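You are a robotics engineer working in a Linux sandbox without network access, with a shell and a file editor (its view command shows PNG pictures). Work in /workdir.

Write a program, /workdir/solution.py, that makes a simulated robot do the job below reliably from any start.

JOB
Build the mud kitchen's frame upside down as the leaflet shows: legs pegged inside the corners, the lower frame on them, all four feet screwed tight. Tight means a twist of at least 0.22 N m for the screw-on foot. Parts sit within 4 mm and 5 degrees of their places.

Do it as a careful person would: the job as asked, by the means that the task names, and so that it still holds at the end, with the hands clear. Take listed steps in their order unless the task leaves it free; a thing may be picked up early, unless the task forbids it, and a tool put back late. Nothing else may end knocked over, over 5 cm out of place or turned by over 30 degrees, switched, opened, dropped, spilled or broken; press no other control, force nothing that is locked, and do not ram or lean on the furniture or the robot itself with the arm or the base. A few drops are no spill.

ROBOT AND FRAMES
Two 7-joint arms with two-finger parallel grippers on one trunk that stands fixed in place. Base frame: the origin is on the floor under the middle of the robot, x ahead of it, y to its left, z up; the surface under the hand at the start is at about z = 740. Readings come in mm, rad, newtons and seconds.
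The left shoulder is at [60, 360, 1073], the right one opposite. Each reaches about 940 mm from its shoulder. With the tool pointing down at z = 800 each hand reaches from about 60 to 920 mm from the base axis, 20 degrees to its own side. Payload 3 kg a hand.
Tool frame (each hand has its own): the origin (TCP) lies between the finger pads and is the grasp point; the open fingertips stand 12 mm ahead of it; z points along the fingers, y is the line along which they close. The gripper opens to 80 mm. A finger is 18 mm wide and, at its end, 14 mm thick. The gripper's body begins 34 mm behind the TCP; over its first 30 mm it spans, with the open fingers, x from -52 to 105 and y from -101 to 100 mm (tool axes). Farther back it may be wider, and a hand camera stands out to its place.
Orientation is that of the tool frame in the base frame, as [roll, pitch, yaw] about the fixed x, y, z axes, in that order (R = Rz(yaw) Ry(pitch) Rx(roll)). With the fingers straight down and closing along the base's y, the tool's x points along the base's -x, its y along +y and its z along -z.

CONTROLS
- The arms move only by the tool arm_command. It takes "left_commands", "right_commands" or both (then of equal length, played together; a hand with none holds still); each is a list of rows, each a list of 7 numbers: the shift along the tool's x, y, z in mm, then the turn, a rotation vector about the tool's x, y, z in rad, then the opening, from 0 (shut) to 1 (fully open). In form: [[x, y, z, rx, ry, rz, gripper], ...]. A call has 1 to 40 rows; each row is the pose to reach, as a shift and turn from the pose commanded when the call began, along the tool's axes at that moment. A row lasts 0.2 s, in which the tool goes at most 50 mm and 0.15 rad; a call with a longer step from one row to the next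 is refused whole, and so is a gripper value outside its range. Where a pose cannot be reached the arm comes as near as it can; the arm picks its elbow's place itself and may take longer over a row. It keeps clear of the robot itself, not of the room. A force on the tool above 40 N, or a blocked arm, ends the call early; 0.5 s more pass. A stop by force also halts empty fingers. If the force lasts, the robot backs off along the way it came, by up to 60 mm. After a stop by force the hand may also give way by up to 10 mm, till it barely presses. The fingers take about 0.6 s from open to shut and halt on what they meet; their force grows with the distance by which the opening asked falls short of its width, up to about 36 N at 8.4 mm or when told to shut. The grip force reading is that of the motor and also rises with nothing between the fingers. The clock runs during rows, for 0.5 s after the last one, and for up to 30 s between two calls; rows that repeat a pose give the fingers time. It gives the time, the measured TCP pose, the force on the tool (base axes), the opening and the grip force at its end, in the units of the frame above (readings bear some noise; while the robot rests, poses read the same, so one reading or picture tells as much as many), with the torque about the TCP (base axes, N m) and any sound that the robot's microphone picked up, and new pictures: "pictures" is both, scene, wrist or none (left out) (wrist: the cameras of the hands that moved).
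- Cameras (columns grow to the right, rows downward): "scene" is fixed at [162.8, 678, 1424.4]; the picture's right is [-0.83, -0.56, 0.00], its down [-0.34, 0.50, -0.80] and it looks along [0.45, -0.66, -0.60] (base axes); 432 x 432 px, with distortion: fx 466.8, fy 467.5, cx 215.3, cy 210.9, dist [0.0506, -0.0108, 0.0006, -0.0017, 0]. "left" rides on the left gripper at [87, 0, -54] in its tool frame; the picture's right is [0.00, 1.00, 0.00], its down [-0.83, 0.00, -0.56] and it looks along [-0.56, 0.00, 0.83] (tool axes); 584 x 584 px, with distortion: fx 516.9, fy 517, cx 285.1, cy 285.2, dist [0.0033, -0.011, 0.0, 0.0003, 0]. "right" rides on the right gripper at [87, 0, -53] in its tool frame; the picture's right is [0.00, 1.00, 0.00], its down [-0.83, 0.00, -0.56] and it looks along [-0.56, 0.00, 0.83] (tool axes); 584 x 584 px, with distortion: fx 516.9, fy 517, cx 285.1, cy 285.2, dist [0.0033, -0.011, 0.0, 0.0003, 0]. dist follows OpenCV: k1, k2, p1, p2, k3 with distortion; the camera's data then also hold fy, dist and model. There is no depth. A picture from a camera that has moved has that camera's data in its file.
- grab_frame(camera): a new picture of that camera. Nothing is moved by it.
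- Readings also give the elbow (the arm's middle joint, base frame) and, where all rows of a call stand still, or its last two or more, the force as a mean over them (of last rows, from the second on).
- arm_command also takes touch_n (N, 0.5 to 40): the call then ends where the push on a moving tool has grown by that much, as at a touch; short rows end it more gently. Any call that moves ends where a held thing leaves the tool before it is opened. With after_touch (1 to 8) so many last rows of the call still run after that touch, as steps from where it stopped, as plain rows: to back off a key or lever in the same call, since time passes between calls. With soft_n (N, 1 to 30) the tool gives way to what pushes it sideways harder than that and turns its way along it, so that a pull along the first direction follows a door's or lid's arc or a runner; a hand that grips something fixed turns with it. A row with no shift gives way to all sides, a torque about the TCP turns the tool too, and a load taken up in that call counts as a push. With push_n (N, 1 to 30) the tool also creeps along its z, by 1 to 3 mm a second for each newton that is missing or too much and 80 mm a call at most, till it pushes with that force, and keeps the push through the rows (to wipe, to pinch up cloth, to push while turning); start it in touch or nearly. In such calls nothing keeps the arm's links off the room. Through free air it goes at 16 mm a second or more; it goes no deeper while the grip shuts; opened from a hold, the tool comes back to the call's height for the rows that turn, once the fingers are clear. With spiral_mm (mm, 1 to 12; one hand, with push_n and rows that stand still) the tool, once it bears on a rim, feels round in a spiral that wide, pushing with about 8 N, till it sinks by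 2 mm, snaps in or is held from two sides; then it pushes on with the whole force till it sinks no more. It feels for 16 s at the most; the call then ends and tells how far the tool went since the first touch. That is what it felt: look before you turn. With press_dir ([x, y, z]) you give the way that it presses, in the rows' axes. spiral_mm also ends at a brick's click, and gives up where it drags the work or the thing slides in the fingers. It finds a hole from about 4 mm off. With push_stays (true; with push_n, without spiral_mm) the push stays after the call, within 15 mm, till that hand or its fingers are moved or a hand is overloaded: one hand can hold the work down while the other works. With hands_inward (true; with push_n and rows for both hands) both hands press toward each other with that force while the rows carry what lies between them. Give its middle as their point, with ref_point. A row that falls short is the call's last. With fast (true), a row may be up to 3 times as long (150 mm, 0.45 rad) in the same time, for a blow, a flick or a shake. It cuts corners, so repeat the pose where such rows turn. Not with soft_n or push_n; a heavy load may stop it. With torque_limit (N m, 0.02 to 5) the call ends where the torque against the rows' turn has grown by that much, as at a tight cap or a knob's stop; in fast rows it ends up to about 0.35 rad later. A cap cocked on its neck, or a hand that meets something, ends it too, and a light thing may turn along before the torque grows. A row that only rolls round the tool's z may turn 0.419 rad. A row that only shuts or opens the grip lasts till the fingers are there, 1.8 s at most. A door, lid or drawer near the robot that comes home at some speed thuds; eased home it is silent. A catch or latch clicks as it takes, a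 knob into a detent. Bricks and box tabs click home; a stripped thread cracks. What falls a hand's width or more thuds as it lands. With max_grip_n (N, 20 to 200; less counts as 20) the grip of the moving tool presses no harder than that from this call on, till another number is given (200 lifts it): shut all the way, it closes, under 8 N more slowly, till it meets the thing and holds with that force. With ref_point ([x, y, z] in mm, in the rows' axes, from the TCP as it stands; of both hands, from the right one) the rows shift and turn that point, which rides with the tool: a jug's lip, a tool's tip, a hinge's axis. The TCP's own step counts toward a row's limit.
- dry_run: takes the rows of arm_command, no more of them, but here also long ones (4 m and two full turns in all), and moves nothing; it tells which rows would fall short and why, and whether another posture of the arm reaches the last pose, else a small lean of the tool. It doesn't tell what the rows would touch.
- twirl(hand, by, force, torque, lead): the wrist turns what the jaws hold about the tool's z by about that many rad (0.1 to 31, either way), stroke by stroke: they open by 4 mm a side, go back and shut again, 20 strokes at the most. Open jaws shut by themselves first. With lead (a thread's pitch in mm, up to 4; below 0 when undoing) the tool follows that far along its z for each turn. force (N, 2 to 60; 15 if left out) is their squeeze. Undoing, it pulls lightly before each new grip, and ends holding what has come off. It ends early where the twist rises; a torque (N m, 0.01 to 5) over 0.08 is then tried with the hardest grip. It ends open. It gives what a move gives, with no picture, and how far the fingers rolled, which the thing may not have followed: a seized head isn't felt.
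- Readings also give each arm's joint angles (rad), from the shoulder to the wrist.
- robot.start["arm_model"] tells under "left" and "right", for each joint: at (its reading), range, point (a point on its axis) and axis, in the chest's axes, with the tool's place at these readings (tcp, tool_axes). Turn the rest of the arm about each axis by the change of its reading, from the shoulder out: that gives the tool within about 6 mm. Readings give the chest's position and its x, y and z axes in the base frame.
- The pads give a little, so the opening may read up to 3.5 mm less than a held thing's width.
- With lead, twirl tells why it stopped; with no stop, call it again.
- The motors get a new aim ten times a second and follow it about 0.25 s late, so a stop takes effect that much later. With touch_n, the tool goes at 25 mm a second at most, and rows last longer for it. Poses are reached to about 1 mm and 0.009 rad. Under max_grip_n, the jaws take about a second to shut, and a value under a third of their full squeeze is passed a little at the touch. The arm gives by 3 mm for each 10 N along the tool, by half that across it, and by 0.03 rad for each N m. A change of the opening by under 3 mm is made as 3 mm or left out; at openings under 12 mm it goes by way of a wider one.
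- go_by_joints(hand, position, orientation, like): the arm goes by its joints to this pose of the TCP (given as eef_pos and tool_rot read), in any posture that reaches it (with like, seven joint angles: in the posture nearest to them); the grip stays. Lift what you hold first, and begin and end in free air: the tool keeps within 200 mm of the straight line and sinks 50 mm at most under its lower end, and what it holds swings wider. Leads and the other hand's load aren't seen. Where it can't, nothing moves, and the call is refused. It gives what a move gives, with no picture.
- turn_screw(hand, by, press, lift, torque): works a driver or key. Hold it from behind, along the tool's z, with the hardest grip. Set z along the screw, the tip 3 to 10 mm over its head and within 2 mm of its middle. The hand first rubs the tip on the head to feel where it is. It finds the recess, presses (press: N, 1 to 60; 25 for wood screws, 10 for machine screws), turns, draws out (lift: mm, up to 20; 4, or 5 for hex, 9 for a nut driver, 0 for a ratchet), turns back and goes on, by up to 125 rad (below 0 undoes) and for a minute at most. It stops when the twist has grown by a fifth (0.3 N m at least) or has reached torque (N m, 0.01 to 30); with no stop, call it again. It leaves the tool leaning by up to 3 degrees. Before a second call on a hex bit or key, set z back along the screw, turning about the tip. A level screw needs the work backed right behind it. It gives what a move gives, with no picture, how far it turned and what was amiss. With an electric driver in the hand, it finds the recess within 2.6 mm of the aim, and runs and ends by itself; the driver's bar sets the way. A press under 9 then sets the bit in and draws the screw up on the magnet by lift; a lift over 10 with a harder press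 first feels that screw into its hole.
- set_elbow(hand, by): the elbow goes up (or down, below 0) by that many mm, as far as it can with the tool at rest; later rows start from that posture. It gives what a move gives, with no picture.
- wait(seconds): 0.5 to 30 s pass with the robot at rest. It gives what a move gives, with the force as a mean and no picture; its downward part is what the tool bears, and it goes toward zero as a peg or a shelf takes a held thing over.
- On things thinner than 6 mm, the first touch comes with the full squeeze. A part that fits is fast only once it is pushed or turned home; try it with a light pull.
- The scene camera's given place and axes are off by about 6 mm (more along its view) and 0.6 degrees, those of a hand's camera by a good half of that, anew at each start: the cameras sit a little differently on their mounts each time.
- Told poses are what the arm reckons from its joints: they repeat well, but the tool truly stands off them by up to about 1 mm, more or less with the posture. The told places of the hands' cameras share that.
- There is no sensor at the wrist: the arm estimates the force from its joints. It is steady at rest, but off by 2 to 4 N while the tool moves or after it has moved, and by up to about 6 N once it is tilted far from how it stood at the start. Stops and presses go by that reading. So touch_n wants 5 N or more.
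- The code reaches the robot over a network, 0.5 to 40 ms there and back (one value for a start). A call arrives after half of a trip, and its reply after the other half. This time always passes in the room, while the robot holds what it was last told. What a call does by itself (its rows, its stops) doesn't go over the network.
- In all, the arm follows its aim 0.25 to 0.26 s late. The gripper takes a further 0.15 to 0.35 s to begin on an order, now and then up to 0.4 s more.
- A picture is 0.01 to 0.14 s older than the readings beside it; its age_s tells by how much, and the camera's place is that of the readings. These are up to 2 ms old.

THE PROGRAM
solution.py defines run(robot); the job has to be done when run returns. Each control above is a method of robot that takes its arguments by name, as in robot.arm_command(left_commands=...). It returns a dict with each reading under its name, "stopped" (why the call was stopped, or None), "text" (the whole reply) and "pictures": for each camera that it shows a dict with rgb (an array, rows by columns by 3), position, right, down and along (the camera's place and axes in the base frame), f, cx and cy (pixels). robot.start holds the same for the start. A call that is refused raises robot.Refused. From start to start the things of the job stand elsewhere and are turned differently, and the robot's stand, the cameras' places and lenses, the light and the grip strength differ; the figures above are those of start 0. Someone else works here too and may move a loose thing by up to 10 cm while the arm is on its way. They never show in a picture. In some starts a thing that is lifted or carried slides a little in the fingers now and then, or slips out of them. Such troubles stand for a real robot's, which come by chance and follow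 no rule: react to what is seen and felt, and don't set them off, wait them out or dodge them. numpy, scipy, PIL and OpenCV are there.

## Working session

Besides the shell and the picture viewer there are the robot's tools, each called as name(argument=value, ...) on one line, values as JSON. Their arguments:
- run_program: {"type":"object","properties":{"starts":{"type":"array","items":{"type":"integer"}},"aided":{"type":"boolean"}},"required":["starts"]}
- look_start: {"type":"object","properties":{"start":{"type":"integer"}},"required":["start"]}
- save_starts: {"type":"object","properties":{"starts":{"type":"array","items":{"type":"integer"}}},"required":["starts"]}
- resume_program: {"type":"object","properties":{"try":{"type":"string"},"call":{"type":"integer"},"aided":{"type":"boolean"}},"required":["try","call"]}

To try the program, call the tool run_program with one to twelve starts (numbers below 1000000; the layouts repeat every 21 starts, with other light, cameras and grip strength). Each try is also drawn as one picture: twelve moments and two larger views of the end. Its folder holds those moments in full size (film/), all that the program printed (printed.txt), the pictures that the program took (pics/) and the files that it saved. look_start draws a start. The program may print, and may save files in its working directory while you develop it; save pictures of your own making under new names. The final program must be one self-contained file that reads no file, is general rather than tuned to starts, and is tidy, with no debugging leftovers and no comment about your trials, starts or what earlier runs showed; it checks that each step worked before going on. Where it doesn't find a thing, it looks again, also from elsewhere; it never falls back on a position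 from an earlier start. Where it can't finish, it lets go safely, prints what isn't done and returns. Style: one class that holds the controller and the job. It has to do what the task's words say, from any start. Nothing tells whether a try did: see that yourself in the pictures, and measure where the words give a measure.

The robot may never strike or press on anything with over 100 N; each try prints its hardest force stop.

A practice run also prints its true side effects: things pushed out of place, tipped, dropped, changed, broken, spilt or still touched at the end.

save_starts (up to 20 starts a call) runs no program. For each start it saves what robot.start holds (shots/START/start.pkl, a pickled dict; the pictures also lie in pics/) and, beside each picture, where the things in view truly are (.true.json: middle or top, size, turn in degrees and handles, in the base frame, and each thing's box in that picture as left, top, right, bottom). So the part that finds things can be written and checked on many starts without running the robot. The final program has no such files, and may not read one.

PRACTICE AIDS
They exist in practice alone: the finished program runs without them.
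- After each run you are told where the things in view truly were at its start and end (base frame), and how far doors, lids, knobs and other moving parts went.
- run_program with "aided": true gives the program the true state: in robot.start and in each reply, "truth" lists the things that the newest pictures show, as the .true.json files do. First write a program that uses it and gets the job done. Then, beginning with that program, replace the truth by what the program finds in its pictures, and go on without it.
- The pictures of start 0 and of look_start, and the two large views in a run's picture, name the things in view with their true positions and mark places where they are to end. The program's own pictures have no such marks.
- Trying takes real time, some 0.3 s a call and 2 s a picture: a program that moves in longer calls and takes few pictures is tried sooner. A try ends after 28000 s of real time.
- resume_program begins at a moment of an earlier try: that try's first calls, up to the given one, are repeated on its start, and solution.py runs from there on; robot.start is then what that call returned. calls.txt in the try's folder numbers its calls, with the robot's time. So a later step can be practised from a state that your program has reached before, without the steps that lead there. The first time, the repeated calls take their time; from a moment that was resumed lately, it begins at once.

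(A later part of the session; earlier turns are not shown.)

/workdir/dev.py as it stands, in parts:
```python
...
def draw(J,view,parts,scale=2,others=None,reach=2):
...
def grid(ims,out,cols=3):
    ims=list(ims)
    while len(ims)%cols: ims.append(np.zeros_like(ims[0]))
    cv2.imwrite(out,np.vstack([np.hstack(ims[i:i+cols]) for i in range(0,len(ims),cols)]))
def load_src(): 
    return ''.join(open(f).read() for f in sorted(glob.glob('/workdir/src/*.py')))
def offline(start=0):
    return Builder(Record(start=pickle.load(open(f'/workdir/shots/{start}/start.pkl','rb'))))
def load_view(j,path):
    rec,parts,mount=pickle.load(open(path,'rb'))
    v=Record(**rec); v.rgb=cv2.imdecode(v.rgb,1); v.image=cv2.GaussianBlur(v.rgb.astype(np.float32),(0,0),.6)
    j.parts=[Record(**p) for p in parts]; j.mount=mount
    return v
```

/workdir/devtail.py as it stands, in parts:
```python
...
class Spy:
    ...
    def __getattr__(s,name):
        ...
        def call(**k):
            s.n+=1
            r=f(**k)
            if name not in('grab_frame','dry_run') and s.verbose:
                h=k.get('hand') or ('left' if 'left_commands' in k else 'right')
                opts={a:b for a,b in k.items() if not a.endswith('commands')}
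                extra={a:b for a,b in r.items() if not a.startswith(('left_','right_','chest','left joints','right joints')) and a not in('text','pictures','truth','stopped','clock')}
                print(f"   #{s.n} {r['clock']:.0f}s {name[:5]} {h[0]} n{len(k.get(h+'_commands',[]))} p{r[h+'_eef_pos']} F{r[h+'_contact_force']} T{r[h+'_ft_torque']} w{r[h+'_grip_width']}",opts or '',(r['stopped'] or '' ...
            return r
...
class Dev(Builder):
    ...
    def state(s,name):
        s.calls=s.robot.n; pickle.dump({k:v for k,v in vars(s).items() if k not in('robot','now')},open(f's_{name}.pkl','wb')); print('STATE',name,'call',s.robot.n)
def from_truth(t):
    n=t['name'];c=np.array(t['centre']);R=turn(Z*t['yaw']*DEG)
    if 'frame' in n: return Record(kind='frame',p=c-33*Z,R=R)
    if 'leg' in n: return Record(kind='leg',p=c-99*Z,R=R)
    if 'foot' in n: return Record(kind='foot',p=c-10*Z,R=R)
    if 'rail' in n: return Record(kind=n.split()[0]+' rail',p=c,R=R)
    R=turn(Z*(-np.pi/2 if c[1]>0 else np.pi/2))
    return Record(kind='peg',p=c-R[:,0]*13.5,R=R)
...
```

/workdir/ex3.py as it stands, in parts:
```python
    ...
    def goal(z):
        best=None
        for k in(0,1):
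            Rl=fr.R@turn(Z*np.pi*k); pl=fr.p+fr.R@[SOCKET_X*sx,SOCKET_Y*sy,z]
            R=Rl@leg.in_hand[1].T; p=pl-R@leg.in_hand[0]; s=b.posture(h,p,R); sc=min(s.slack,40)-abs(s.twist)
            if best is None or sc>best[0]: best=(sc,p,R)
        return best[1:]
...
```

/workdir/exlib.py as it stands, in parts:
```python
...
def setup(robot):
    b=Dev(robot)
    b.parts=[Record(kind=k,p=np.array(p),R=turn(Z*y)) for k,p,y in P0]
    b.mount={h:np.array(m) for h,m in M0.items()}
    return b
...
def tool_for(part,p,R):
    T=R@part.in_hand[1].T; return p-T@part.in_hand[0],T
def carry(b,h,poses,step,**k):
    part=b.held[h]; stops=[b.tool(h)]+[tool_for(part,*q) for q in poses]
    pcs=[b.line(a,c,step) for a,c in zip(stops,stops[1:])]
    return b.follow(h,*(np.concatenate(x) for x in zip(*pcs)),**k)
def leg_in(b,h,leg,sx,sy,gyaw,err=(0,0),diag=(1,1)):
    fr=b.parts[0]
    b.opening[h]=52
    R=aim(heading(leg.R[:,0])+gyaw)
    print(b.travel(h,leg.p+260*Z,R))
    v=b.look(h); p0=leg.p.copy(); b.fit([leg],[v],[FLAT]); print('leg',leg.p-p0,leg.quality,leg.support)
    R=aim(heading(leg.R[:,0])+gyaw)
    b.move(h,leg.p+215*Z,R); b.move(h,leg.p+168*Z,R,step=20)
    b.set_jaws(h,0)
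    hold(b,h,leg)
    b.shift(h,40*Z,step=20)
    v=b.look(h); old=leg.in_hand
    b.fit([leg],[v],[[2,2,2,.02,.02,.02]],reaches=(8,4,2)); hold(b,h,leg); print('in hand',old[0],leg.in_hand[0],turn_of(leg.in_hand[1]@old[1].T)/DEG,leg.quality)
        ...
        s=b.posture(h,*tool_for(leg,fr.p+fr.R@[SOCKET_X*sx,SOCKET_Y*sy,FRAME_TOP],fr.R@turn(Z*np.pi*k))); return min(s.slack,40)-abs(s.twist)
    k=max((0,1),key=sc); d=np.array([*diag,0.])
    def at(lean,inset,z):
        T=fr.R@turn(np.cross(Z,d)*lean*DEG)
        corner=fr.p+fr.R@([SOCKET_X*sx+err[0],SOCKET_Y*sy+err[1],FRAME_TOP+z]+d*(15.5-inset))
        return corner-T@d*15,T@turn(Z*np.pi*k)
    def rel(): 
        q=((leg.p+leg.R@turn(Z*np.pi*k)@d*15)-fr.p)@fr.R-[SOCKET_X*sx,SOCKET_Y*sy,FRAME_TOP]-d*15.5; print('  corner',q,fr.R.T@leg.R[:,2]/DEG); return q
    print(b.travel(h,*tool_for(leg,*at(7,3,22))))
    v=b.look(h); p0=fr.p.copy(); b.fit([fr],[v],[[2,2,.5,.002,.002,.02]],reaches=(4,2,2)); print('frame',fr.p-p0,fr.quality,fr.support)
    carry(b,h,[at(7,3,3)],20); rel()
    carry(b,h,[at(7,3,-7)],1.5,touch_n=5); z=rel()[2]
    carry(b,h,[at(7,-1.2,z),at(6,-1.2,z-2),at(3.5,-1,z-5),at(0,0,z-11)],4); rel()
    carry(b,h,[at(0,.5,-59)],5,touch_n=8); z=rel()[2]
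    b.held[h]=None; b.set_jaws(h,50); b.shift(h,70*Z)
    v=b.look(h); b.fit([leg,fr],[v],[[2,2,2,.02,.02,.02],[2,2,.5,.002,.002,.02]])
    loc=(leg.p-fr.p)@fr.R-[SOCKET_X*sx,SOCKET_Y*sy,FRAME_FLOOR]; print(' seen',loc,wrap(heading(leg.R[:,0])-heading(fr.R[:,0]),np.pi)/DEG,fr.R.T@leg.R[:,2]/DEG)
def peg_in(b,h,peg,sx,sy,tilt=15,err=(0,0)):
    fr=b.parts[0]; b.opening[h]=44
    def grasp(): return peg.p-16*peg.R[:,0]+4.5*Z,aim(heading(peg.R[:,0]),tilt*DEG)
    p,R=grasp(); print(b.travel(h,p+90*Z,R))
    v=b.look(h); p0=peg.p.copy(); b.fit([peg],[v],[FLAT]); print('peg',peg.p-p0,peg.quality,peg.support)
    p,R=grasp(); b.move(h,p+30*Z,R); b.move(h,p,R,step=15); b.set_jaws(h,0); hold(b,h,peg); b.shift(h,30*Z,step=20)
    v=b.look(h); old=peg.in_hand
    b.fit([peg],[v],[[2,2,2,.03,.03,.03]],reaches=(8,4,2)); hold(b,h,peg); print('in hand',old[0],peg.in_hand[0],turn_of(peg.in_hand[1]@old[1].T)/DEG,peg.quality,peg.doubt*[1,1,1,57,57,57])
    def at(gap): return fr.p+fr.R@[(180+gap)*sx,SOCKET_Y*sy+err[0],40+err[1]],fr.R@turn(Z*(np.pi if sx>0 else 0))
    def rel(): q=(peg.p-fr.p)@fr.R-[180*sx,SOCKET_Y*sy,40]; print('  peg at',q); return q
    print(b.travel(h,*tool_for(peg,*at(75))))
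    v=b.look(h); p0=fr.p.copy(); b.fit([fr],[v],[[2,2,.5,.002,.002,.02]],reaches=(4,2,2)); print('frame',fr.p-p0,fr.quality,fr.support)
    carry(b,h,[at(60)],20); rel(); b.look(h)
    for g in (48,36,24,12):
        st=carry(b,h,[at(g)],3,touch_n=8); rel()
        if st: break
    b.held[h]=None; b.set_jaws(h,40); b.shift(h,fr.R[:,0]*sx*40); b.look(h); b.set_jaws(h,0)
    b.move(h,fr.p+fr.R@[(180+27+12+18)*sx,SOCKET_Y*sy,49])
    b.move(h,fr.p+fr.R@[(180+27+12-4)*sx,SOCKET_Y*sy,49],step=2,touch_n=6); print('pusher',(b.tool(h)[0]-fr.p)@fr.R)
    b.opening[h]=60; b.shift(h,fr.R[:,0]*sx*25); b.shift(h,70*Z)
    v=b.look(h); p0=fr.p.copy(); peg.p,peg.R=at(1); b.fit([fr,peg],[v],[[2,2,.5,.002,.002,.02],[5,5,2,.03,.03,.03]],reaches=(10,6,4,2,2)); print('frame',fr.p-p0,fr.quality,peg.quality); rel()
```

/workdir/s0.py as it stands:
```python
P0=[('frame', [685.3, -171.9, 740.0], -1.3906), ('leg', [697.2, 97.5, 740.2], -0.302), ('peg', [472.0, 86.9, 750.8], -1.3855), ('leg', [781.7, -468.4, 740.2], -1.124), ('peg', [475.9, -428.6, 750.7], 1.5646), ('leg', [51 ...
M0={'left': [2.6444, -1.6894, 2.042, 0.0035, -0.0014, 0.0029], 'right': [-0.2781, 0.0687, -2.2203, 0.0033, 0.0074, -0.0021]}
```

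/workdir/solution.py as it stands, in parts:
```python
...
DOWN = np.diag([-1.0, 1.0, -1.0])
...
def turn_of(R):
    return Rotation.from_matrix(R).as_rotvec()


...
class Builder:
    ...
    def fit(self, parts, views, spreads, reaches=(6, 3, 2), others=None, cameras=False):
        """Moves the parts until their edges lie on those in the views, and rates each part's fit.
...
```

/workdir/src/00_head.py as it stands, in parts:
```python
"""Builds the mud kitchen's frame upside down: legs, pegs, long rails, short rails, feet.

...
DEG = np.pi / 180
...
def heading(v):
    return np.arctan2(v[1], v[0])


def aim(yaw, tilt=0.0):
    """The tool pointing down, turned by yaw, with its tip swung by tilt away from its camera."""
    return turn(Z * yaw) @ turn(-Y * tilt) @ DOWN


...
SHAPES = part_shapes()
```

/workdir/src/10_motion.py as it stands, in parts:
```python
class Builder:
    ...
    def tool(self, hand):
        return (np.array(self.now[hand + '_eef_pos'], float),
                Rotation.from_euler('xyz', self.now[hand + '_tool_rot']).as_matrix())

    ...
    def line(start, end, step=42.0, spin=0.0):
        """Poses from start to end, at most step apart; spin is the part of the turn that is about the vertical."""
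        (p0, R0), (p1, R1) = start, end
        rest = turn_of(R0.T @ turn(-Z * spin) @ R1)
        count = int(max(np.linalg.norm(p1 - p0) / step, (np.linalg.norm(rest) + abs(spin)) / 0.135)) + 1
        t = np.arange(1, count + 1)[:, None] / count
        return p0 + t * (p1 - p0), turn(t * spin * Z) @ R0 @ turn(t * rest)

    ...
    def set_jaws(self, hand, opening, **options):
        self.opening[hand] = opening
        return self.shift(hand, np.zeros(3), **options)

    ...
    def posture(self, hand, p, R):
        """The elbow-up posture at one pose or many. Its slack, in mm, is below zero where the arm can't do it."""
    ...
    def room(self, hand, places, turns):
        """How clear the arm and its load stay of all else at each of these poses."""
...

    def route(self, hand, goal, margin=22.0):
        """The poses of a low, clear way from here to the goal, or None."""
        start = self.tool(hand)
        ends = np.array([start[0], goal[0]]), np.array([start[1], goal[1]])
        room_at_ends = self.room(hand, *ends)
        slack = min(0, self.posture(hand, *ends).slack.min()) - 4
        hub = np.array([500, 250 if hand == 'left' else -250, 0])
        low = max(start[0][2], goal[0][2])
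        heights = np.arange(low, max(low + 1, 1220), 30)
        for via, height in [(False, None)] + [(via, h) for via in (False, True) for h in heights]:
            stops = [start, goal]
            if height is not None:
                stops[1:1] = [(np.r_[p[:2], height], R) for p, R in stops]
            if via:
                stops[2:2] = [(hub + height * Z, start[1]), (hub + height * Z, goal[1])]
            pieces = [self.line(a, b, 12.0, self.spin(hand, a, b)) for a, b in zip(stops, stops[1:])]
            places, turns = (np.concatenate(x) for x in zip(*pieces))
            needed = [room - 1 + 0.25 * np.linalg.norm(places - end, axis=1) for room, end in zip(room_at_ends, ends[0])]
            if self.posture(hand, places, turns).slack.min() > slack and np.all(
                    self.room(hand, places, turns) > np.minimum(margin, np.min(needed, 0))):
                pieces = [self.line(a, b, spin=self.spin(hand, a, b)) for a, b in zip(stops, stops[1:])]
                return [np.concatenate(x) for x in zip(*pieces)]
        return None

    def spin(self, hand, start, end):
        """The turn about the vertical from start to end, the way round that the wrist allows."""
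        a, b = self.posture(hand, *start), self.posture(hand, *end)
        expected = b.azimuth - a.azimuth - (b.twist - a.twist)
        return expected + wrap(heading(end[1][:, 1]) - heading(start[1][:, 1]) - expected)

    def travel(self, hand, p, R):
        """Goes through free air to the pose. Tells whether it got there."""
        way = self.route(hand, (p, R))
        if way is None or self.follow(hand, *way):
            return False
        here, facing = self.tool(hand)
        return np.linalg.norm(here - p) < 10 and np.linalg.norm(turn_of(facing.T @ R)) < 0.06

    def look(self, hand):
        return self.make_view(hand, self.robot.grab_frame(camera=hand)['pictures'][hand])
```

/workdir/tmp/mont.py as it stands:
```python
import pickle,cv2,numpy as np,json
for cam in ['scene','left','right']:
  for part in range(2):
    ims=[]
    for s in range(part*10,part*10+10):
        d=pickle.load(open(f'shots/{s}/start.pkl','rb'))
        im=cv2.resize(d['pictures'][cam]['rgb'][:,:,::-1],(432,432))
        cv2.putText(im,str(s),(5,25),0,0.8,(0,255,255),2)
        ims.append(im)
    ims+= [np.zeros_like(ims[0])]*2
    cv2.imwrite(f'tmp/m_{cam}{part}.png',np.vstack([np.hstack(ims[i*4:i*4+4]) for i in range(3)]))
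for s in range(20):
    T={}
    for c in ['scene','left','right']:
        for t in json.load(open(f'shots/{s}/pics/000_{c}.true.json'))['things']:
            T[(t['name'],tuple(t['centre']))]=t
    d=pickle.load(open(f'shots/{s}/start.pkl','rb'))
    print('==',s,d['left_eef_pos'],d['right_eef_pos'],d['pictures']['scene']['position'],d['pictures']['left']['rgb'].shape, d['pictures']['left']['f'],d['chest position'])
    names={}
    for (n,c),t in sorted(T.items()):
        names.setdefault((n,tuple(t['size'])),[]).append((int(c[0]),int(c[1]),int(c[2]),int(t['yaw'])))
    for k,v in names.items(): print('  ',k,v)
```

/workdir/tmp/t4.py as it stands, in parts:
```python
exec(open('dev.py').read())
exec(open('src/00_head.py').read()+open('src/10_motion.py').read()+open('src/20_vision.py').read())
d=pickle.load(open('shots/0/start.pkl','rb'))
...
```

View /workdir/start0/pics/000_scene.png

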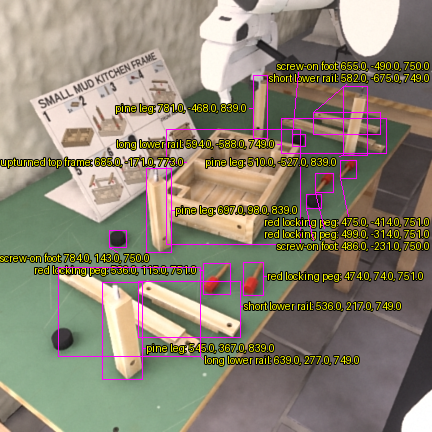

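```bash
cd /workdir && ls runs runs/007_start0 runs/007_start0/film tmp | head -120; cat mont.py; python3 - <<'E'
import json,glob
for s in range(20):
    fs=glob.glob(f'shots/{s}/pics/*.true.json')
    seen={}
    for f in fs:
        d=json.load(open(f))
        if s==0 and 'scene' in f: print(json.dumps(d)[:900])
E
```

```text
runs:
002_start1
003_start0
004_start0
005_start0
006_start0
007_start0

runs/007_start0:
calls.txt
film
film.png
pics
printed.txt
s_legs.pkl
s_pegs.pkl
solution.py
v0002.pkl
v0007.pkl
v0009.pkl
v0016.pkl
v0018.pkl
v0023.pkl
v0025.pkl
v0032.pkl
v0035.pkl
v0040.pkl
v0042.pkl
v0049.pkl
v0051.pkl
v0056.pkl
v0058.pkl
v0065.pkl
v0068.pkl
v0073.pkl
v0075.pkl
v0077.pkl
v0084.pkl
v0090.pkl
v0091.pkl
v0096.pkl
v0097.pkl
v0099.pkl
v0106.pkl
v0112.pkl
v0115.pkl
v0120.pkl
v0121.pkl
v0123.pkl
v0130.pkl
v0136.pkl
v0138.pkl
v0143.pkl
v0145.pkl
v0147.pkl
v0154.pkl
v0160.pkl

runs/007_start0/film:
00_0s.png
01_16s.png
02_34s.png
03_53s.png
04_65s.png
05_85s.png
06_98s.png
07_117s.png
08_130s.png
09_157s.png
10_174s.png
11_201s.png

tmp:
a.png
b.png
k.py
m_left0.png
m_left1.png
m_right0.png
m_right1.png
m_scene0.png
m_scene1.png
mont.py
t1.pkl
t1.py
t2.pkl
t2.py
t3.py
t4.py
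t5.py
import sys,pickle,cv2,numpy as np
def mont(ims,out,cols=3,size=584):
    ims=[cv2.resize(i,(size,size),interpolation=cv2.INTER_AREA) if i.shape[0]!=size else i for i in ims]
    while len(ims)%cols: ims.append(np.zeros_like(ims[0]))
    cv2.imwrite(out,np.vstack([np.hstack(ims[i:i+cols]) for i in range(0,len(ims),cols)]))
if __name__=='__main__':
    L=pickle.load(open(sys.argv[1]+'/log.pkl','rb'))
    idx=eval(sys.argv[2]); cols=int(sys.argv[3]) if len(sys.argv)>3 else 3; size=int(sys.argv[4]) if len(sys.argv)>4 else 584
    ims=[]
    for i in idx:
        im=L[i]['pic']['rgb'][:,:,::-1].copy(); cv2.putText(im,str(i),(5,25),0,.8,(0,255,255),2); ims.append(im)
    mont(ims,'tmp/a.png',cols,size)
{"time_s": 0.0, "things": [{"name": "upturned top frame", "centre": [685.0, -171.0, 773.0], "size": [360.0, 240.0, 66.0], "yaw": -80.0, "tilt": 0, "foot_top_z": [740.0, 806.0], "box": [166, 129, 300, 244]}, {"name": "pine leg", "centre": [697.0, 98.0, 839.0], "size": [30.0, 30.0, 199.0], "yaw": -18.0, "tilt": 0, "foot_top_z": [740.0, 939.0], "box": [146, 168, 171, 252]}, {"name": "red locking peg", "centre": [474.0, 74.0, 751.0], "size": [22.0, 22.0, 83.0], "yaw": -4.0, "tilt": 90, "foot_top_z": [740.0, 762.0], "box": [243, 262, 263, 295]}, {"name": "pine leg", "centre": [781.0, -468.0, 839.0], "size": [30.0, 30.0, 199.0], "yaw": -64.0, "tilt": 0, "foot_top_z": [740.0, 939.0], "box": [253, 75, 267, 138]}, {"name": "red locking peg", "centre": [475.0, -414.0, 751.0], "size": [22.0, 22.0, 83.0], "yaw": -15.0, "tilt": 90, "foot_top_z": [740.0, 762.0], "box": [340, 160, 356, 178]}, {"name": 
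```

```bash
cd /workdir && cat > layouts.py <<'E'
import json,glob,numpy as np
def layout(s):
    seen=[]
    for f in sorted(glob.glob(f'/workdir/shots/{s}/pics/*.true.json')):
        for t in json.load(open(f))['things']:
            if not any(np.linalg.norm(np.array(t['centre'])-u['centre'])<3 for u in seen): seen.append(t)
    return seen
E
cat > tmp/lay.py <<'E'
exec(open('dev.py').read()); exec(load_src()); exec(open('devtail.py').read()); from layouts import *
ims=[]
for s in range(20):
    L=layout(s); im=np.full((270,470,3),255,np.uint8); k=0.33
    f=lambda p:(int(235-p[1]*k),int(270-(p[0]-260)*k))
    for x in (400,600,800,1000): cv2.line(im,f((x,700)),f((x,-700)),(220,220,220))
    for y in (-400,0,400): cv2.line(im,f((260,y)),f((1100,y)),(220,220,220))
    for t in L:
        if not any(w in t['name'] for w in('frame','leg','foot','rail','peg')): print(s,t); continue
        p=from_truth(t); col={'frame':(0,120,200),'leg':(0,150,0),'peg':(0,0,255),'foot':(0,0,0),'long rail':(200,0,0),'short rail':(200,100,200)}[p.kind]
        for so in SHAPES[p.kind].solids[:1 if p.kind=='frame' else 9]:
            w=so.corners@p.R.T+p.p; h=cv2.convexHull(np.array([f(q) for q in w])); cv2.polylines(im,[h],True,col,1) if p.kind=='frame' else cv2.fillPoly(im,[h],col)
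    cv2.putText(im,f'{s} n{len(L)}',(3,15),0,.5,(0,0,0)); cv2.rectangle(im,(0,0),(469,269),(0,0,0)); ims.append(im)
grid(ims,'tmp/a.png',4)
E
python3 tmp/lay.py
```

```text
(no output)
```

View /workdir/tmp/a.png

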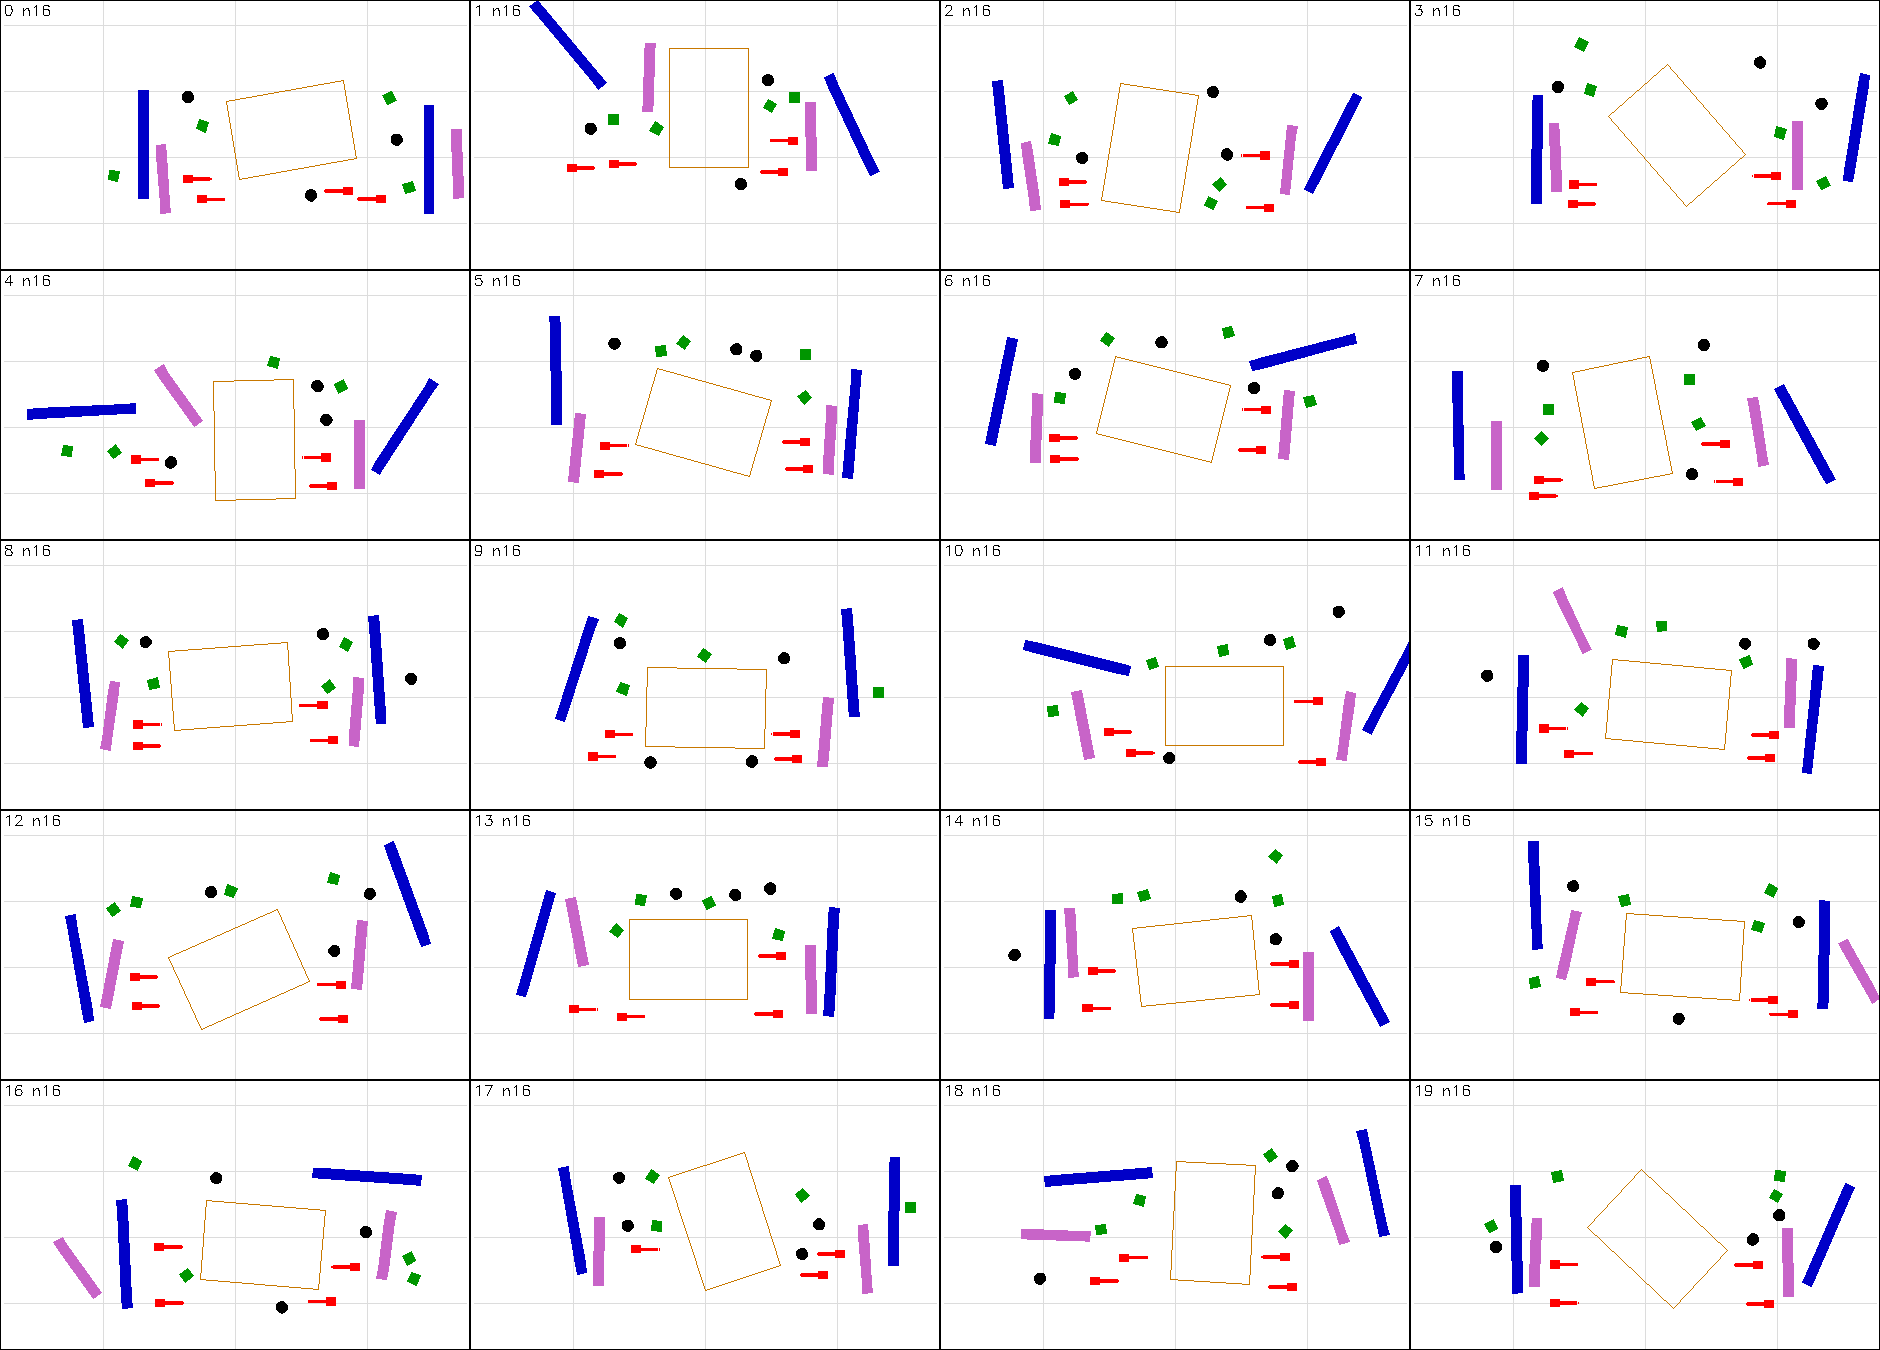

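```bash
cd /workdir && cat > tmp/show.py <<'E'
import sys
exec(open('/workdir/dev.py').read()); exec(load_src())
J=offline(0); ims=[]
run=glob.glob(f'/workdir/runs/{int(sys.argv[1]):03d}_*')[0]
for n in sys.argv[2].split(','):
    v=load_view(J,f'{run}/v{int(n):04d}.pkl')
    im=draw(J,v,J.parts,1) if len(sys.argv)>3 and sys.argv[3]=='o' else v.rgb[:,:,::-1].copy()
    cv2.putText(im,n,(5,25),0,.8,(0,255,255),2); ims.append(cv2.resize(im,(584,584)))
grid(ims,'/workdir/tmp/a.png',min(3,len(ims)))
E
cp tmp/show.py show.py; python3 show.py 7 2,7,16,75,84,90
```

```text
(no output)
```

View /workdir/tmp/a.png

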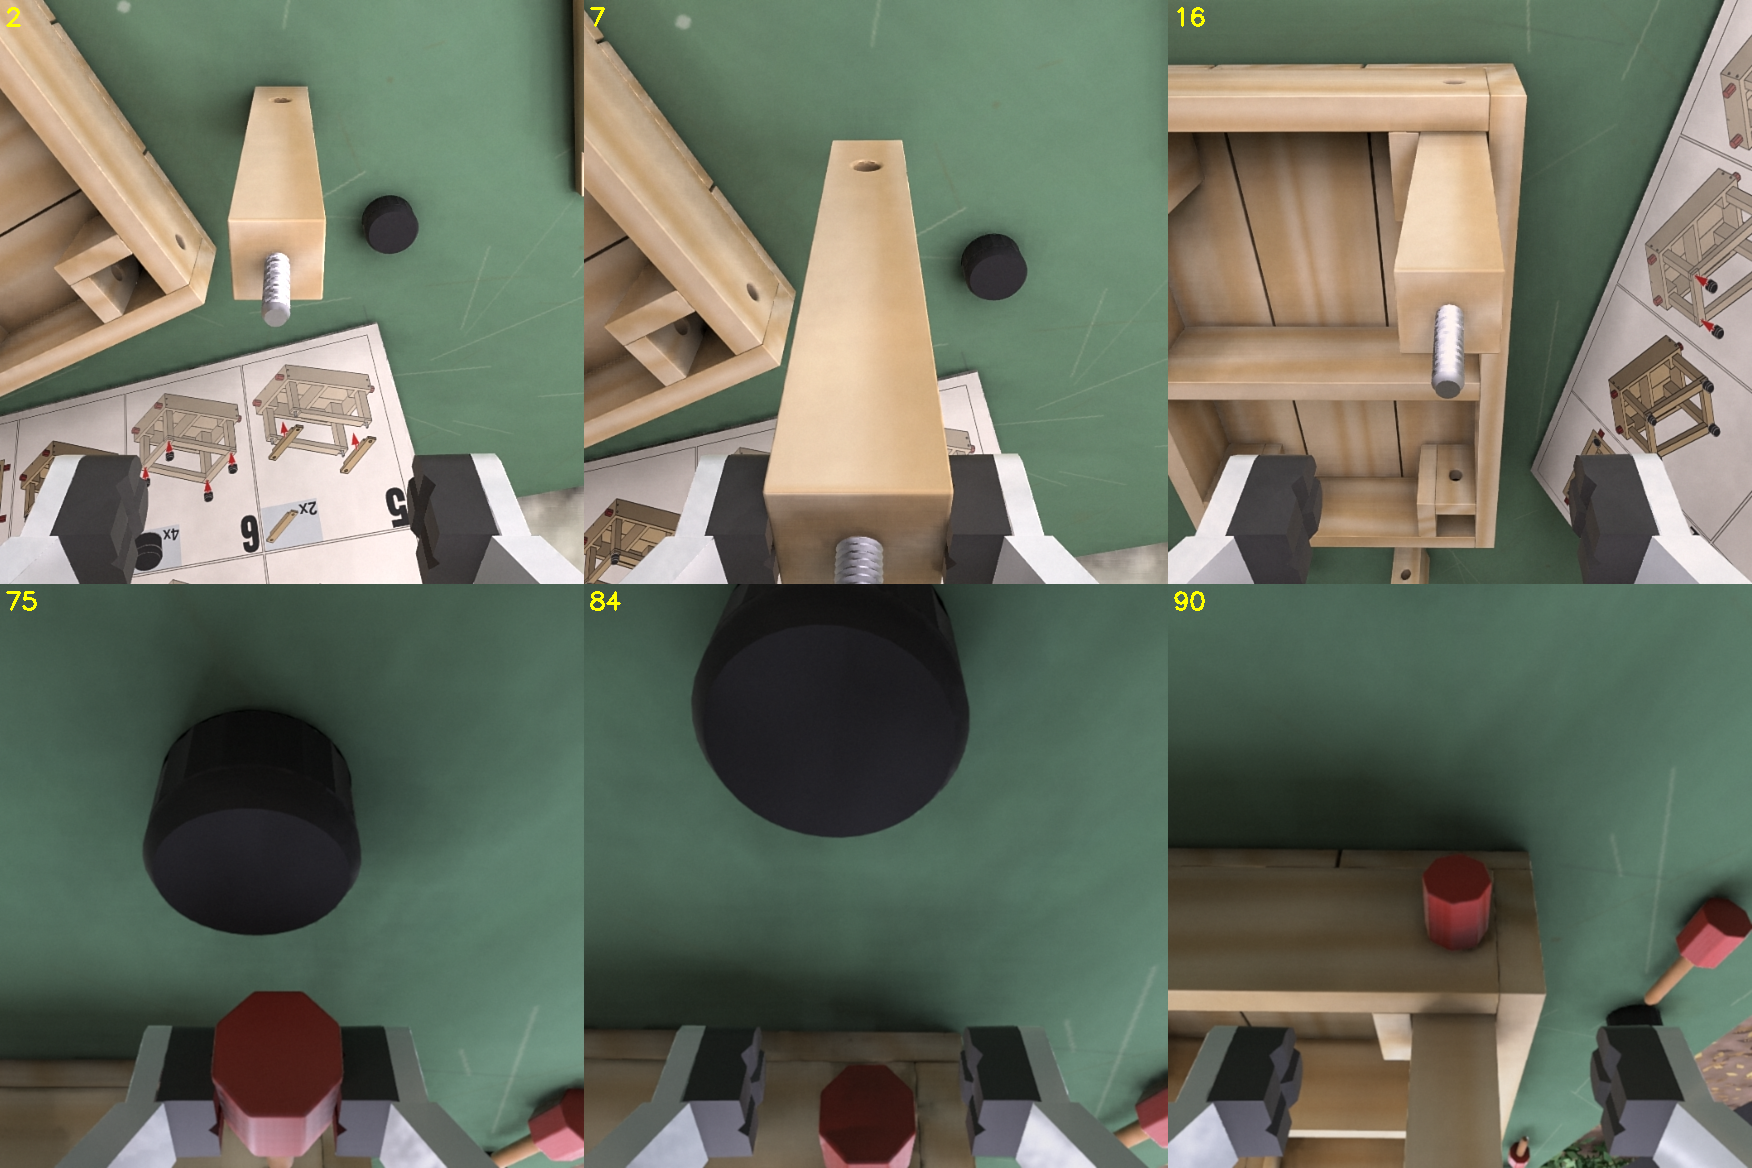

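```bash
cd /workdir && sed -n '95,125p' runs/007_start0/printed.txt | cut -c1-200; cat > tmp/t6.py <<'E'
exec(open('dev.py').read()); exec(load_src())
J=offline(0)
v=load_view(J,'runs/007_start0/v0090.pkl')
J.now=dict(J.now)
for h,(p,R,w) in v.hands.items():
    J.now[h+'_eef_pos']=p; J.now[h+'_tool_rot']=Rotation.from_matrix(R).as_euler('xyz'); J.now[h+'_grip_width']=w
peg=J.parts[6]; J.opening['right']=44
p,R=peg.p-16*peg.R[:,0]+94.5*Z,aim(heading(peg.R[:,0]),15*DEG)
s=J.tool('right'); ends=np.array([s[0],p]),np.array([s[1],R])
print(ends[0],J.room('right',*ends),J.posture('right',*ends).slack, J.posture('right',*ends).twist)
t=time.time(); print(J.route('right',(p,R)) is None,time.time()-t)
for h in (900,1000,1100):
    stops=[s,(np.r_[s[0][:2],h],s[1]),(np.r_[p[:2],h],R),(p,R)]
    pcs=[J.line(a,b,12.,J.spin('right',a,b)) for a,b in zip(stops,stops[1:])]
    pl,tu=(np.concatenate(x) for x in zip(*pcs)); print(h,J.room('right',pl,tu).round(),J.posture('right',pl,tu).slack.min())
E
python3 tmp/t6.py
```

```text
   #69 96s arm_c r n2 p[476.5, -441.5, 784.3] F[0.2, 0.8, -0.6] T[0.03, 0.18, 0.01] w43.7   {'stops so far': '1, the hardest at 52 N'}
   #70 97s arm_c r n2 p[476.2, -443.1, 755.5] F[-1.4, 0.3, 0.6] T[0.04, 0.0, 0.03] w43.7   {'stops so far': '1, the hardest at 52 N'}
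   #71 98s arm_c r n1 p[476.1, -443.1, 755.3] F[-1.8, -0.2, 0.4] T[0.09, -0.04, 0.03] w21.0   {'stops so far': '1, the hardest at 52 N'}
   #72 99s arm_c r n2 p[476.5, -443.0, 786.0] F[0.3, 0.9, -0.1] T[-0.02, 0.09, -0.07] w21.0   {'stops so far': '1, the hardest at 52 N'}
in hand [-14.81  -0.23   8.73] [-14.27  -1.42   8.83] [-0.24  0.26 -0.44] 0.6964285714285714 [0.19 0.29 0.17 0.3  0.72 0.43]
   #74 102s arm_c r n8 p[644.0, -454.6, 782.6] F[-0.4, 1.0, 1.8] T[0.08, -0.03, 0.15] w21.0   {'stops so far': '1, the hardest at 52 N'}
True
frame [0. 0. 0.] 0.0 0
   #76 102s arm_c r n1 p[640.4, -439.6, 781.2] F[-1.0, 0.2, 0.2] T[0.0, -0.1, 0.07] w21.0   {'stops so far': '1, the hardest at 52 N'}
  peg at [59.77 -0.48 -1.38]
   #78 104s arm_c r n4 p[639.4, -427.6, 783.4] F[-0.9, 0.4, 0.5] T[-0.04, -0.13, -0.08] w21.0 {'touch_n': 8}  {'stops so far': '1, the hardest at 52 N'}
  peg at [47.78  0.84  0.89]
   #79 105s arm_c r n4 p[636.4, -415.3, 782.9] F[0.4, 0.3, 0.7] T[0.14, -0.04, -0.09] w21.0 {'touch_n': 8}  {'stops so far': '1, the hardest at 52 N'}
  peg at [35.13  0.05  0.43]
   #80 106s arm_c r n4 p[633.9, -405.1, 782.7] F[0.1, 0.3, 1.0] T[0.09, -0.08, -0.09] w21.0 {'touch_n': 8}  {'stops so far': '1, the hardest at 52 N'}
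  peg at [24.64 -0.67  0.23]
   #81 108s arm_c r n5 p[632.4, -393.4, 782.6] F[0.2, -0.5, 3.2] T[0.06, 0.04, 0.06] w21.0 {'touch_n': 8}  {'stops so far': '1, the hardest at 52 N'}
  peg at [12.85 -0.07  0.13]
   #82 109s arm_c r n1 p[632.8, -392.4, 782.0] F[-0.7, 0.1, 0.1] T[0.09, -0.08, -0.02] w40.0   {'stops so far': '1, the hardest at 52 N'}
   #83 110s arm_c r n1 p[639.9, -431.3, 782.3] F[0.0, 0.0, 0.7] T[0.03, 0.09, 0.0] w40.0   {'stops so far': '1, the hardest at 52 N'}
   #85 112s arm_c r n1 p[639.1, -431.8, 781.3] F[-0.2, 1.5, 0.5] T[-0.12, 0.06, -0.02] w0.0   {'stops so far': '1, the hardest at 52 N'}
   #86 113s arm_c r n1 p[639.9, -420.5, 786.3] F[-1.1, 0.6, -0.4] T[0.04, -0.06, 0.09] w0.0   {'stops so far': '1, the hardest at 52 N'}
   #87 116s arm_c r n11 p[635.1, -402.6, 788.3] F[0.4, -5.1, -0.5] T[-0.11, -0.01, -0.1] w0.0 {'touch_n': 6}  {'stops so far': '1, the hardest at 52 N'}
pusher [218.49 -89.07  50.53]
   #88 117s arm_c r n1 p[638.5, -424.6, 787.4] F[0.2, -0.1, 0.8] T[-0.02, 0.12, 0.06] w59.6   {'stops so far': '1, the hardest at 52 N'}
   #89 118s arm_c r n2 p[639.2, -423.9, 857.8] F[-0.1, 0.7, -0.1] T[0.04, 0.05, -0.07] w59.6   {'stops so far': '1, the hardest at 52 N'}
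frame [0.33 1.2  0.4 ] 0.8910891089108911 0.5113636363636364
  peg at [ 5.58 -1.09  1.47]
False
peg [ 0.17 -0.04 -0.  ] 0.9487179487179487 111
   #92 120s arm_c r n5 p[500.6, -344.6, 785.3] F[0.6, -0.1, 1.3] T[0.05, 0.14, 0.09] w43.7   {'stops so far': '1, the hardest at 52 N'}
[[ 639.2  -423.9   857.8 ]
 [ 500.89 -344.29  845.2 ]] [33.86  9.96] [199.8   68.79] [-2.04 -1.87]
True 0.34397006034851074
900 [ 34.  34.  34.  34.  26.  19.  12.   5.  11.  19.  12.   6.   0.  -5. -11.  -7.   1.  10.  10.  10.  10.  10.  10.] 67.78980524753086
1000 [34. 34. 34. 34. 34. 33. 33. 42. 44. 44. 52. 60. 54. 47. 41. 34. 27. 25. 23. 21. 26. 34. 38. 37. 35. 38. 32. 26. 22. 19. 13. 10. 10. 10. 10. 10. 10. 10. 10.] 67.76644463282702
1100 [34. 34. 34. 34. 34. 33. 33. 40. 44. 44. 48. 59. 60. 60. 60. 60. 60. 60. 60. 60. 60. 60. 60. 60. 60. 60. 60. 60. 60. 60. 60. 60. 60. 60. 60. 60. 60. 60. 60.
 60. 60. 52. 42. 36. 30. 24. 22. 17. 11. 10. 10. 10. 10. 10. 10. 10. 10.] 67.77333595561458
```

```bash
cd /workdir && python3 - <<'E'
s=open('src/10_motion.py').read()
old=s[s.index("    def route("):s.index("    def spin(")]
new='''    def route(self, hand, goal, margin=22.0):
        """The poses of a low, clear way from here to the goal, or None."""
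        start = self.tool(hand)
        ends = np.array([start[0], goal[0]]), np.array([start[1], goal[1]])
        near_ends = np.minimum(self.room(hand, *ends) - 1, 6)
        slack = min(0, self.posture(hand, *ends).slack.min()) - 4
        hub = np.array([500, 250 if hand == 'left' else -250, 0])
        low = max(start[0][2], goal[0][2])
        heights = np.arange(low, max(low + 1, 1220), 30)
        for via, height in [(False, None)] + [(via, h) for via in (False, True) for h in heights]:
            stops = [start, goal]
            if height is not None:
                stops[1:1] = [(np.r_[p[:2], height], R) for p, R in stops]
            if via:
                stops[2:2] = [(hub + height * Z, start[1]), (hub + height * Z, goal[1])]
            pieces = [self.line(a, b, 12.0, self.spin(hand, a, b)) for a, b in zip(stops, stops[1:])]
            places, turns = (np.concatenate(x) for x in zip(*pieces))
            needed = [room + 0.25 * np.linalg.norm((places - p)[:, :2], axis=1)
                      + 25 * np.linalg.norm(turn_of(R.T @ turns), axis=1) for room, p, R in zip(near_ends, *ends)]
            if self.posture(hand, places, turns).slack.min() > slack and np.all(
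                    self.room(hand, places, turns) > np.minimum(margin, np.min(needed, 0))):
                pieces = [self.line(a, b, spin=self.spin(hand, a, b)) for a, b in zip(stops, stops[1:])]
                return [np.concatenate(x) for x in zip(*pieces)]
        return None

'''
open('src/10_motion.py','w').write(s.replace(old,new))
s=open('devtail.py').read()
s=s.replace("a not in('text','pictures','truth','stopped','clock')","a not in('text','pictures','truth','stopped','clock','stops so far')")
s=s.replace("""                print(f"   #""","""                if opts or r['stopped'] or s.verbose>1: print(f"   #""")
open('devtail.py','w').write(s)
s=open('exlib.py').read()
s=s.replace("print(b.travel(h,leg.p+260*Z,R))","assert b.travel(h,leg.p+260*Z,R)").replace("print(b.travel(h,p+90*Z,R))","assert b.travel(h,p+90*Z,R)").replace("print(b.travel(h,*tool_for(peg,*at(75))))","assert b.travel(h,*tool_for(peg,*at(75)))")
old=s[s.index("    print(b.travel(h,*tool_for(leg,*at(7,3,22))))"):s.index("    b.held[h]=None; b.set_jaws(h,50)")]
new='''    assert b.travel(h,*tool_for(leg,*at(10,4.5,22)))
    v=b.look(h); p0=fr.p.copy(); b.fit([fr],[v],[[1,1,.3,.001,.001,.005]],reaches=(4,2,2)); print('frame',fr.p-p0,fr.quality,fr.support)
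    carry(b,h,[at(10,4.5,4)],20)
    st=carry(b,h,[at(10,4.5,-3),at(10,-3.5,-3),at(8,-3.5,-5),at(4,-3,-9),at(0,-1,-16)],4,touch_n=10); rel()
    carry(b,h,[at(0,.5,-59)],5,touch_n=8); z=rel()[2]
    assert z<-52
'''
s=s.replace(old,new)
old=s[s.index("    v=b.look(h); p0=fr.p.copy(); b.fit([fr],[v],[[2,2,.5,.002,.002,.02]],reaches=(4,2,2)); print('frame',fr.p-p0,fr.quality,fr.support)\n    carry(b,h,[at(60)]"):s.index("    b.held[h]=None; b.set_jaws(h,40)")]
new='''    carry(b,h,[at(60)],20); rel()
    st=carry(b,h,[at(12)],4,touch_n=6); assert rel()[0]*sx<16
'''
s=s.replace(old,new)
open('exlib.py','w').write(s)
E
cat > ex6.py <<'E'
def run(robot):
    b=setup(robot)
    leg_in(b,'left',b.parts[1],-1,1,0,(0,0),(1,-1))
    leg_in(b,'left',b.parts[7],-1,-1,np.pi/2,(2,-2),(1,1))
    b.travel('left',np.array([450,400,1100.]),DOWN)
    leg_in(b,'right',b.parts[3],1,1,np.pi/2,(-2,-2),(-1,-1))
    leg_in(b,'right',b.parts[5],1,-1,np.pi,(-2,-2),(1,1))
    b.state('legs')
    peg_in(b,'right',b.parts[4],1,-1)
    peg_in(b,'right',b.parts[6],1,1,err=(1,0))
    b.travel('right',np.array([450,-400,1100.]),DOWN)
    peg_in(b,'left',b.parts[2],-1,-1,err=(0,-1))
    peg_in(b,'left',b.parts[8],-1,1,err=(0,1))
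    b.travel('left',np.array([450,400,1100.]),DOWN)
    b.state('pegs')
E
cat src/*.py devtail.py s0.py exlib.py ex6.py > solution.py
```

```text
(no output)
```

run_program(starts=[0], aided=true)

```text
start 0: the program crashed; ended at 39 s after 27 calls; force stops 0; side effects: fr leg3 is still touched; picture: runs/008_start0/film.png
truly, at the start (base frame, mm): upturned top frame middle [685.0, -171.0, 773.0], turned -80.0 degrees; pine leg middle [697.0, 98.0, 839.0], turned -18.0 degrees; red locking peg middle [474.0, 74.0, 751.0], turned -4.0 degrees; pine leg middle [781.0, -468.0, 839.0], turned -64.0 degrees; red locking peg middle [475.0, -414.0, 751.0], turned -15.0 degrees; pine leg middle [510.0, -527.0, 839.0], turned -164.0 degrees; red locking peg middle [499.0, -314.0, 751.0], turned -13.0 degrees; pine leg middle [545.0, 367.0, 839.0], turned -10.0 degrees; red locking peg middle [536.0, 115.0, 751.0], turned -11.0 degrees; long lower rail middle [639.0, 277.0, 749.0], turned 0.0 degrees; short lower rail middle [536.0, 217.0, 749.0], turned -176.0 degrees; long lower rail middle [594.0, -588.0, 749.0], turned 0.0 degrees; short lower rail middle [582.0, -675.0, 749.0], turned 2.0 degrees; screw-on foot middle [784.0, 143.0, 750.0], turned -59.0 degrees; screw-on foot middle [655.0, -490.0, 750.0], turned 143.0 degrees; screw-on foot middle [486.0, -231.0, 750.0], turned -150.0 degrees
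truly, at the end (base frame, mm): upturned top frame middle [684.0, -172.0, 773.0], turned -80.0 degrees; pine leg middle [745.0, -9.0, 849.0], turned -80.0 degrees; red locking peg middle [474.0, 74.0, 751.0], turned -4.0 degrees; pine leg middle [781.0, -468.0, 839.0], turned -64.0 degrees; red locking peg middle [475.0, -414.0, 751.0], turned -15.0 degrees; pine leg middle [510.0, -527.0, 839.0], turned -164.0 degrees; red locking peg middle [499.0, -314.0, 751.0], turned -13.0 degrees; pine leg middle [577.0, -48.0, 889.0], turned -80.0 degrees; red locking peg middle [536.0, 115.0, 751.0], turned -11.0 degrees; long lower rail middle [639.0, 277.0, 749.0], turned 0.0 degrees; short lower rail middle [536.0, 217.0, 749.0], turned -176.0 degrees; long lower rail middle [594.0, -588.0, 749.0], turned 0.0 degrees; short lower rail middle [582.0, -675.0, 749.0], turned 2.0 degrees; screw-on foot middle [784.0, 143.0, 750.0], turned -59.0 degrees; screw-on foot middle [655.0, -490.0, 750.0], turned 143.0 degrees; screw-on foot middle [486.0, -231.0, 750.0], turned -150.0 degrees
leg [-0.58 -1.06 -0.01] 0.8457446808510638 159
in hand [ -0.27   0.63 167.51] [  0.09   1.87 167.67] [-0.2   0.34 -0.  ] 0.9745762711864406
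frame [-0.14 -1.6   0.02] 0.719626168224299 77
   #11 15s arm_c l n19 p[743.7, -13.9, 957.9] F[-0.4, -1.3, -1.5] T[-0.19, 0.16, -0.04] w29.7 {'touch_n': 10}  
  corner [  1.38  -0.57 -15.88] [ 0.1  -0.35 57.29]
   #12 17s arm_c l n9 p[745.7, -11.5, 917.7] F[-1.8, 1.0, 5.3] T[-0.1, 0.3, -0.07] w29.7 {'touch_n': 8}  
  corner [ -0.96   0.32 -55.98] [ 0.21  0.16 57.3 ]
 seen [-0.27  0.35  1.05] 0.3610638648061459 [ 0.38 -0.1  57.29]
leg [-0.42  0.3  -0.02] 0.8295454545454546 146
in hand [  0.04   0.11 167.82] [  0.18   0.25 168.68] [0.05 0.29 0.  ] 0.9716981132075472
frame [-1.61  1.01  0.05] 0.8990825688073395 98
   #26 37s arm_c l n19 p[586.3, -56.0, 972.7] F[0.4, 2.1, -0.6] T[0.14, 0.48, -0.11] w29.7 {'touch_n': 10} stopped in row 15 (left hand): the force on the tool changed by as muc 
  corner [ 4.08  4.08 -3.  ] [ 4.14  3.08 57.06]
   #27 39s arm_c l n13 p[581.5, -52.1, 957.8] F[-1.0, 2.6, 0.6] T[0.34, 0.46, -0.08] w29.7 {'touch_n': 8} stopped in row 6 (left hand): the force on the tool changed by as much 
  corner [  2.6    2.08 -17.72] [ 3.07  2.38 57.16]
Traceback (most recent call last):
  File "solution.py", line 648, in run
    leg_in(b,'left',b.parts[7],-1,-1,np.pi/2,(2,-2),(1,1))
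    ~~~~~~^^^^^^^^^^^^^^^^^^^^^^^^^^^^^^^^^^^^^^^^^^^^^^^^
  File "solution.py", line 623, in leg_in
    assert z<-52
           ^^^^^
AssertionError
```

```bash
cd /workdir && ls runs/008_start0 | head -20 | tr '\n' ' '; cat > tmp/t7.py <<'E'
exec(open('dev.py').read()); exec(load_src())
J=offline(0); ims=[]
for n,i in ((7,1),(9,0),(13+2,0),(22,7),(24,0)):
    try: v=load_view(J,f'runs/008_start0/v{n:04d}.pkl')
    except Exception as e: print(e); continue
    p0=J.parts[i].p.copy()
    J.fit([J.parts[i]],[v],[[2,2,.3,.002,.002,.02] if i==0 else [2,2,2,.02,.02,.02]],reaches=(8,4,2,2)); print(n,J.parts[i].p,J.parts[i].p-p0,J.parts[i].quality,J.parts[i].doubt,v.hands['left'][0])
    ims.append(draw(J,v,[J.parts[k] for k in (0,1,7)],1))
grid(ims,'tmp/a.png',3)
E
python3 tmp/t7.py
```

```text
calls.txt film film.png pics printed.txt solution.py v0002.pkl v0007.pkl v0009.pkl v0015.pkl v0017.pkl v0022.pkl v0024.pkl 7 [696.48  98.44 779.84] [ 0.05  1.28 -0.15] 0.9745762711864406 [0.14 0.14 0.19 0.   0.   0.01] [696.8  97.  947.5]
9 [ 685.19 -173.57  740.01] [-0.11 -1.67  0.01] 0.719626168224299 [0.33 0.12 0.3  0.   0.   0.  ] [724.9 -40.3 996.8]
15 [ 685.73 -173.01  740.03] [0.57 0.49 0.02] 0.8863636363636364 [0.1  0.13 0.16 0.   0.   0.  ] [745.3 -10.8 985.1]
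22 [543.62 367.49 779.43] [-0.16 -0.12 -0.85] 0.9716981132075472 [0.16 0.17 0.2  0.   0.   0.01] [544.  367.6 948.1]
24 [ 684.15 -171.27  739.81] [-1.58  1.74 -0.24] 0.9727272727272728 [0.14 0.16 0.21 0.   0.   0.  ] [601.4 -66.5 994.7]
```

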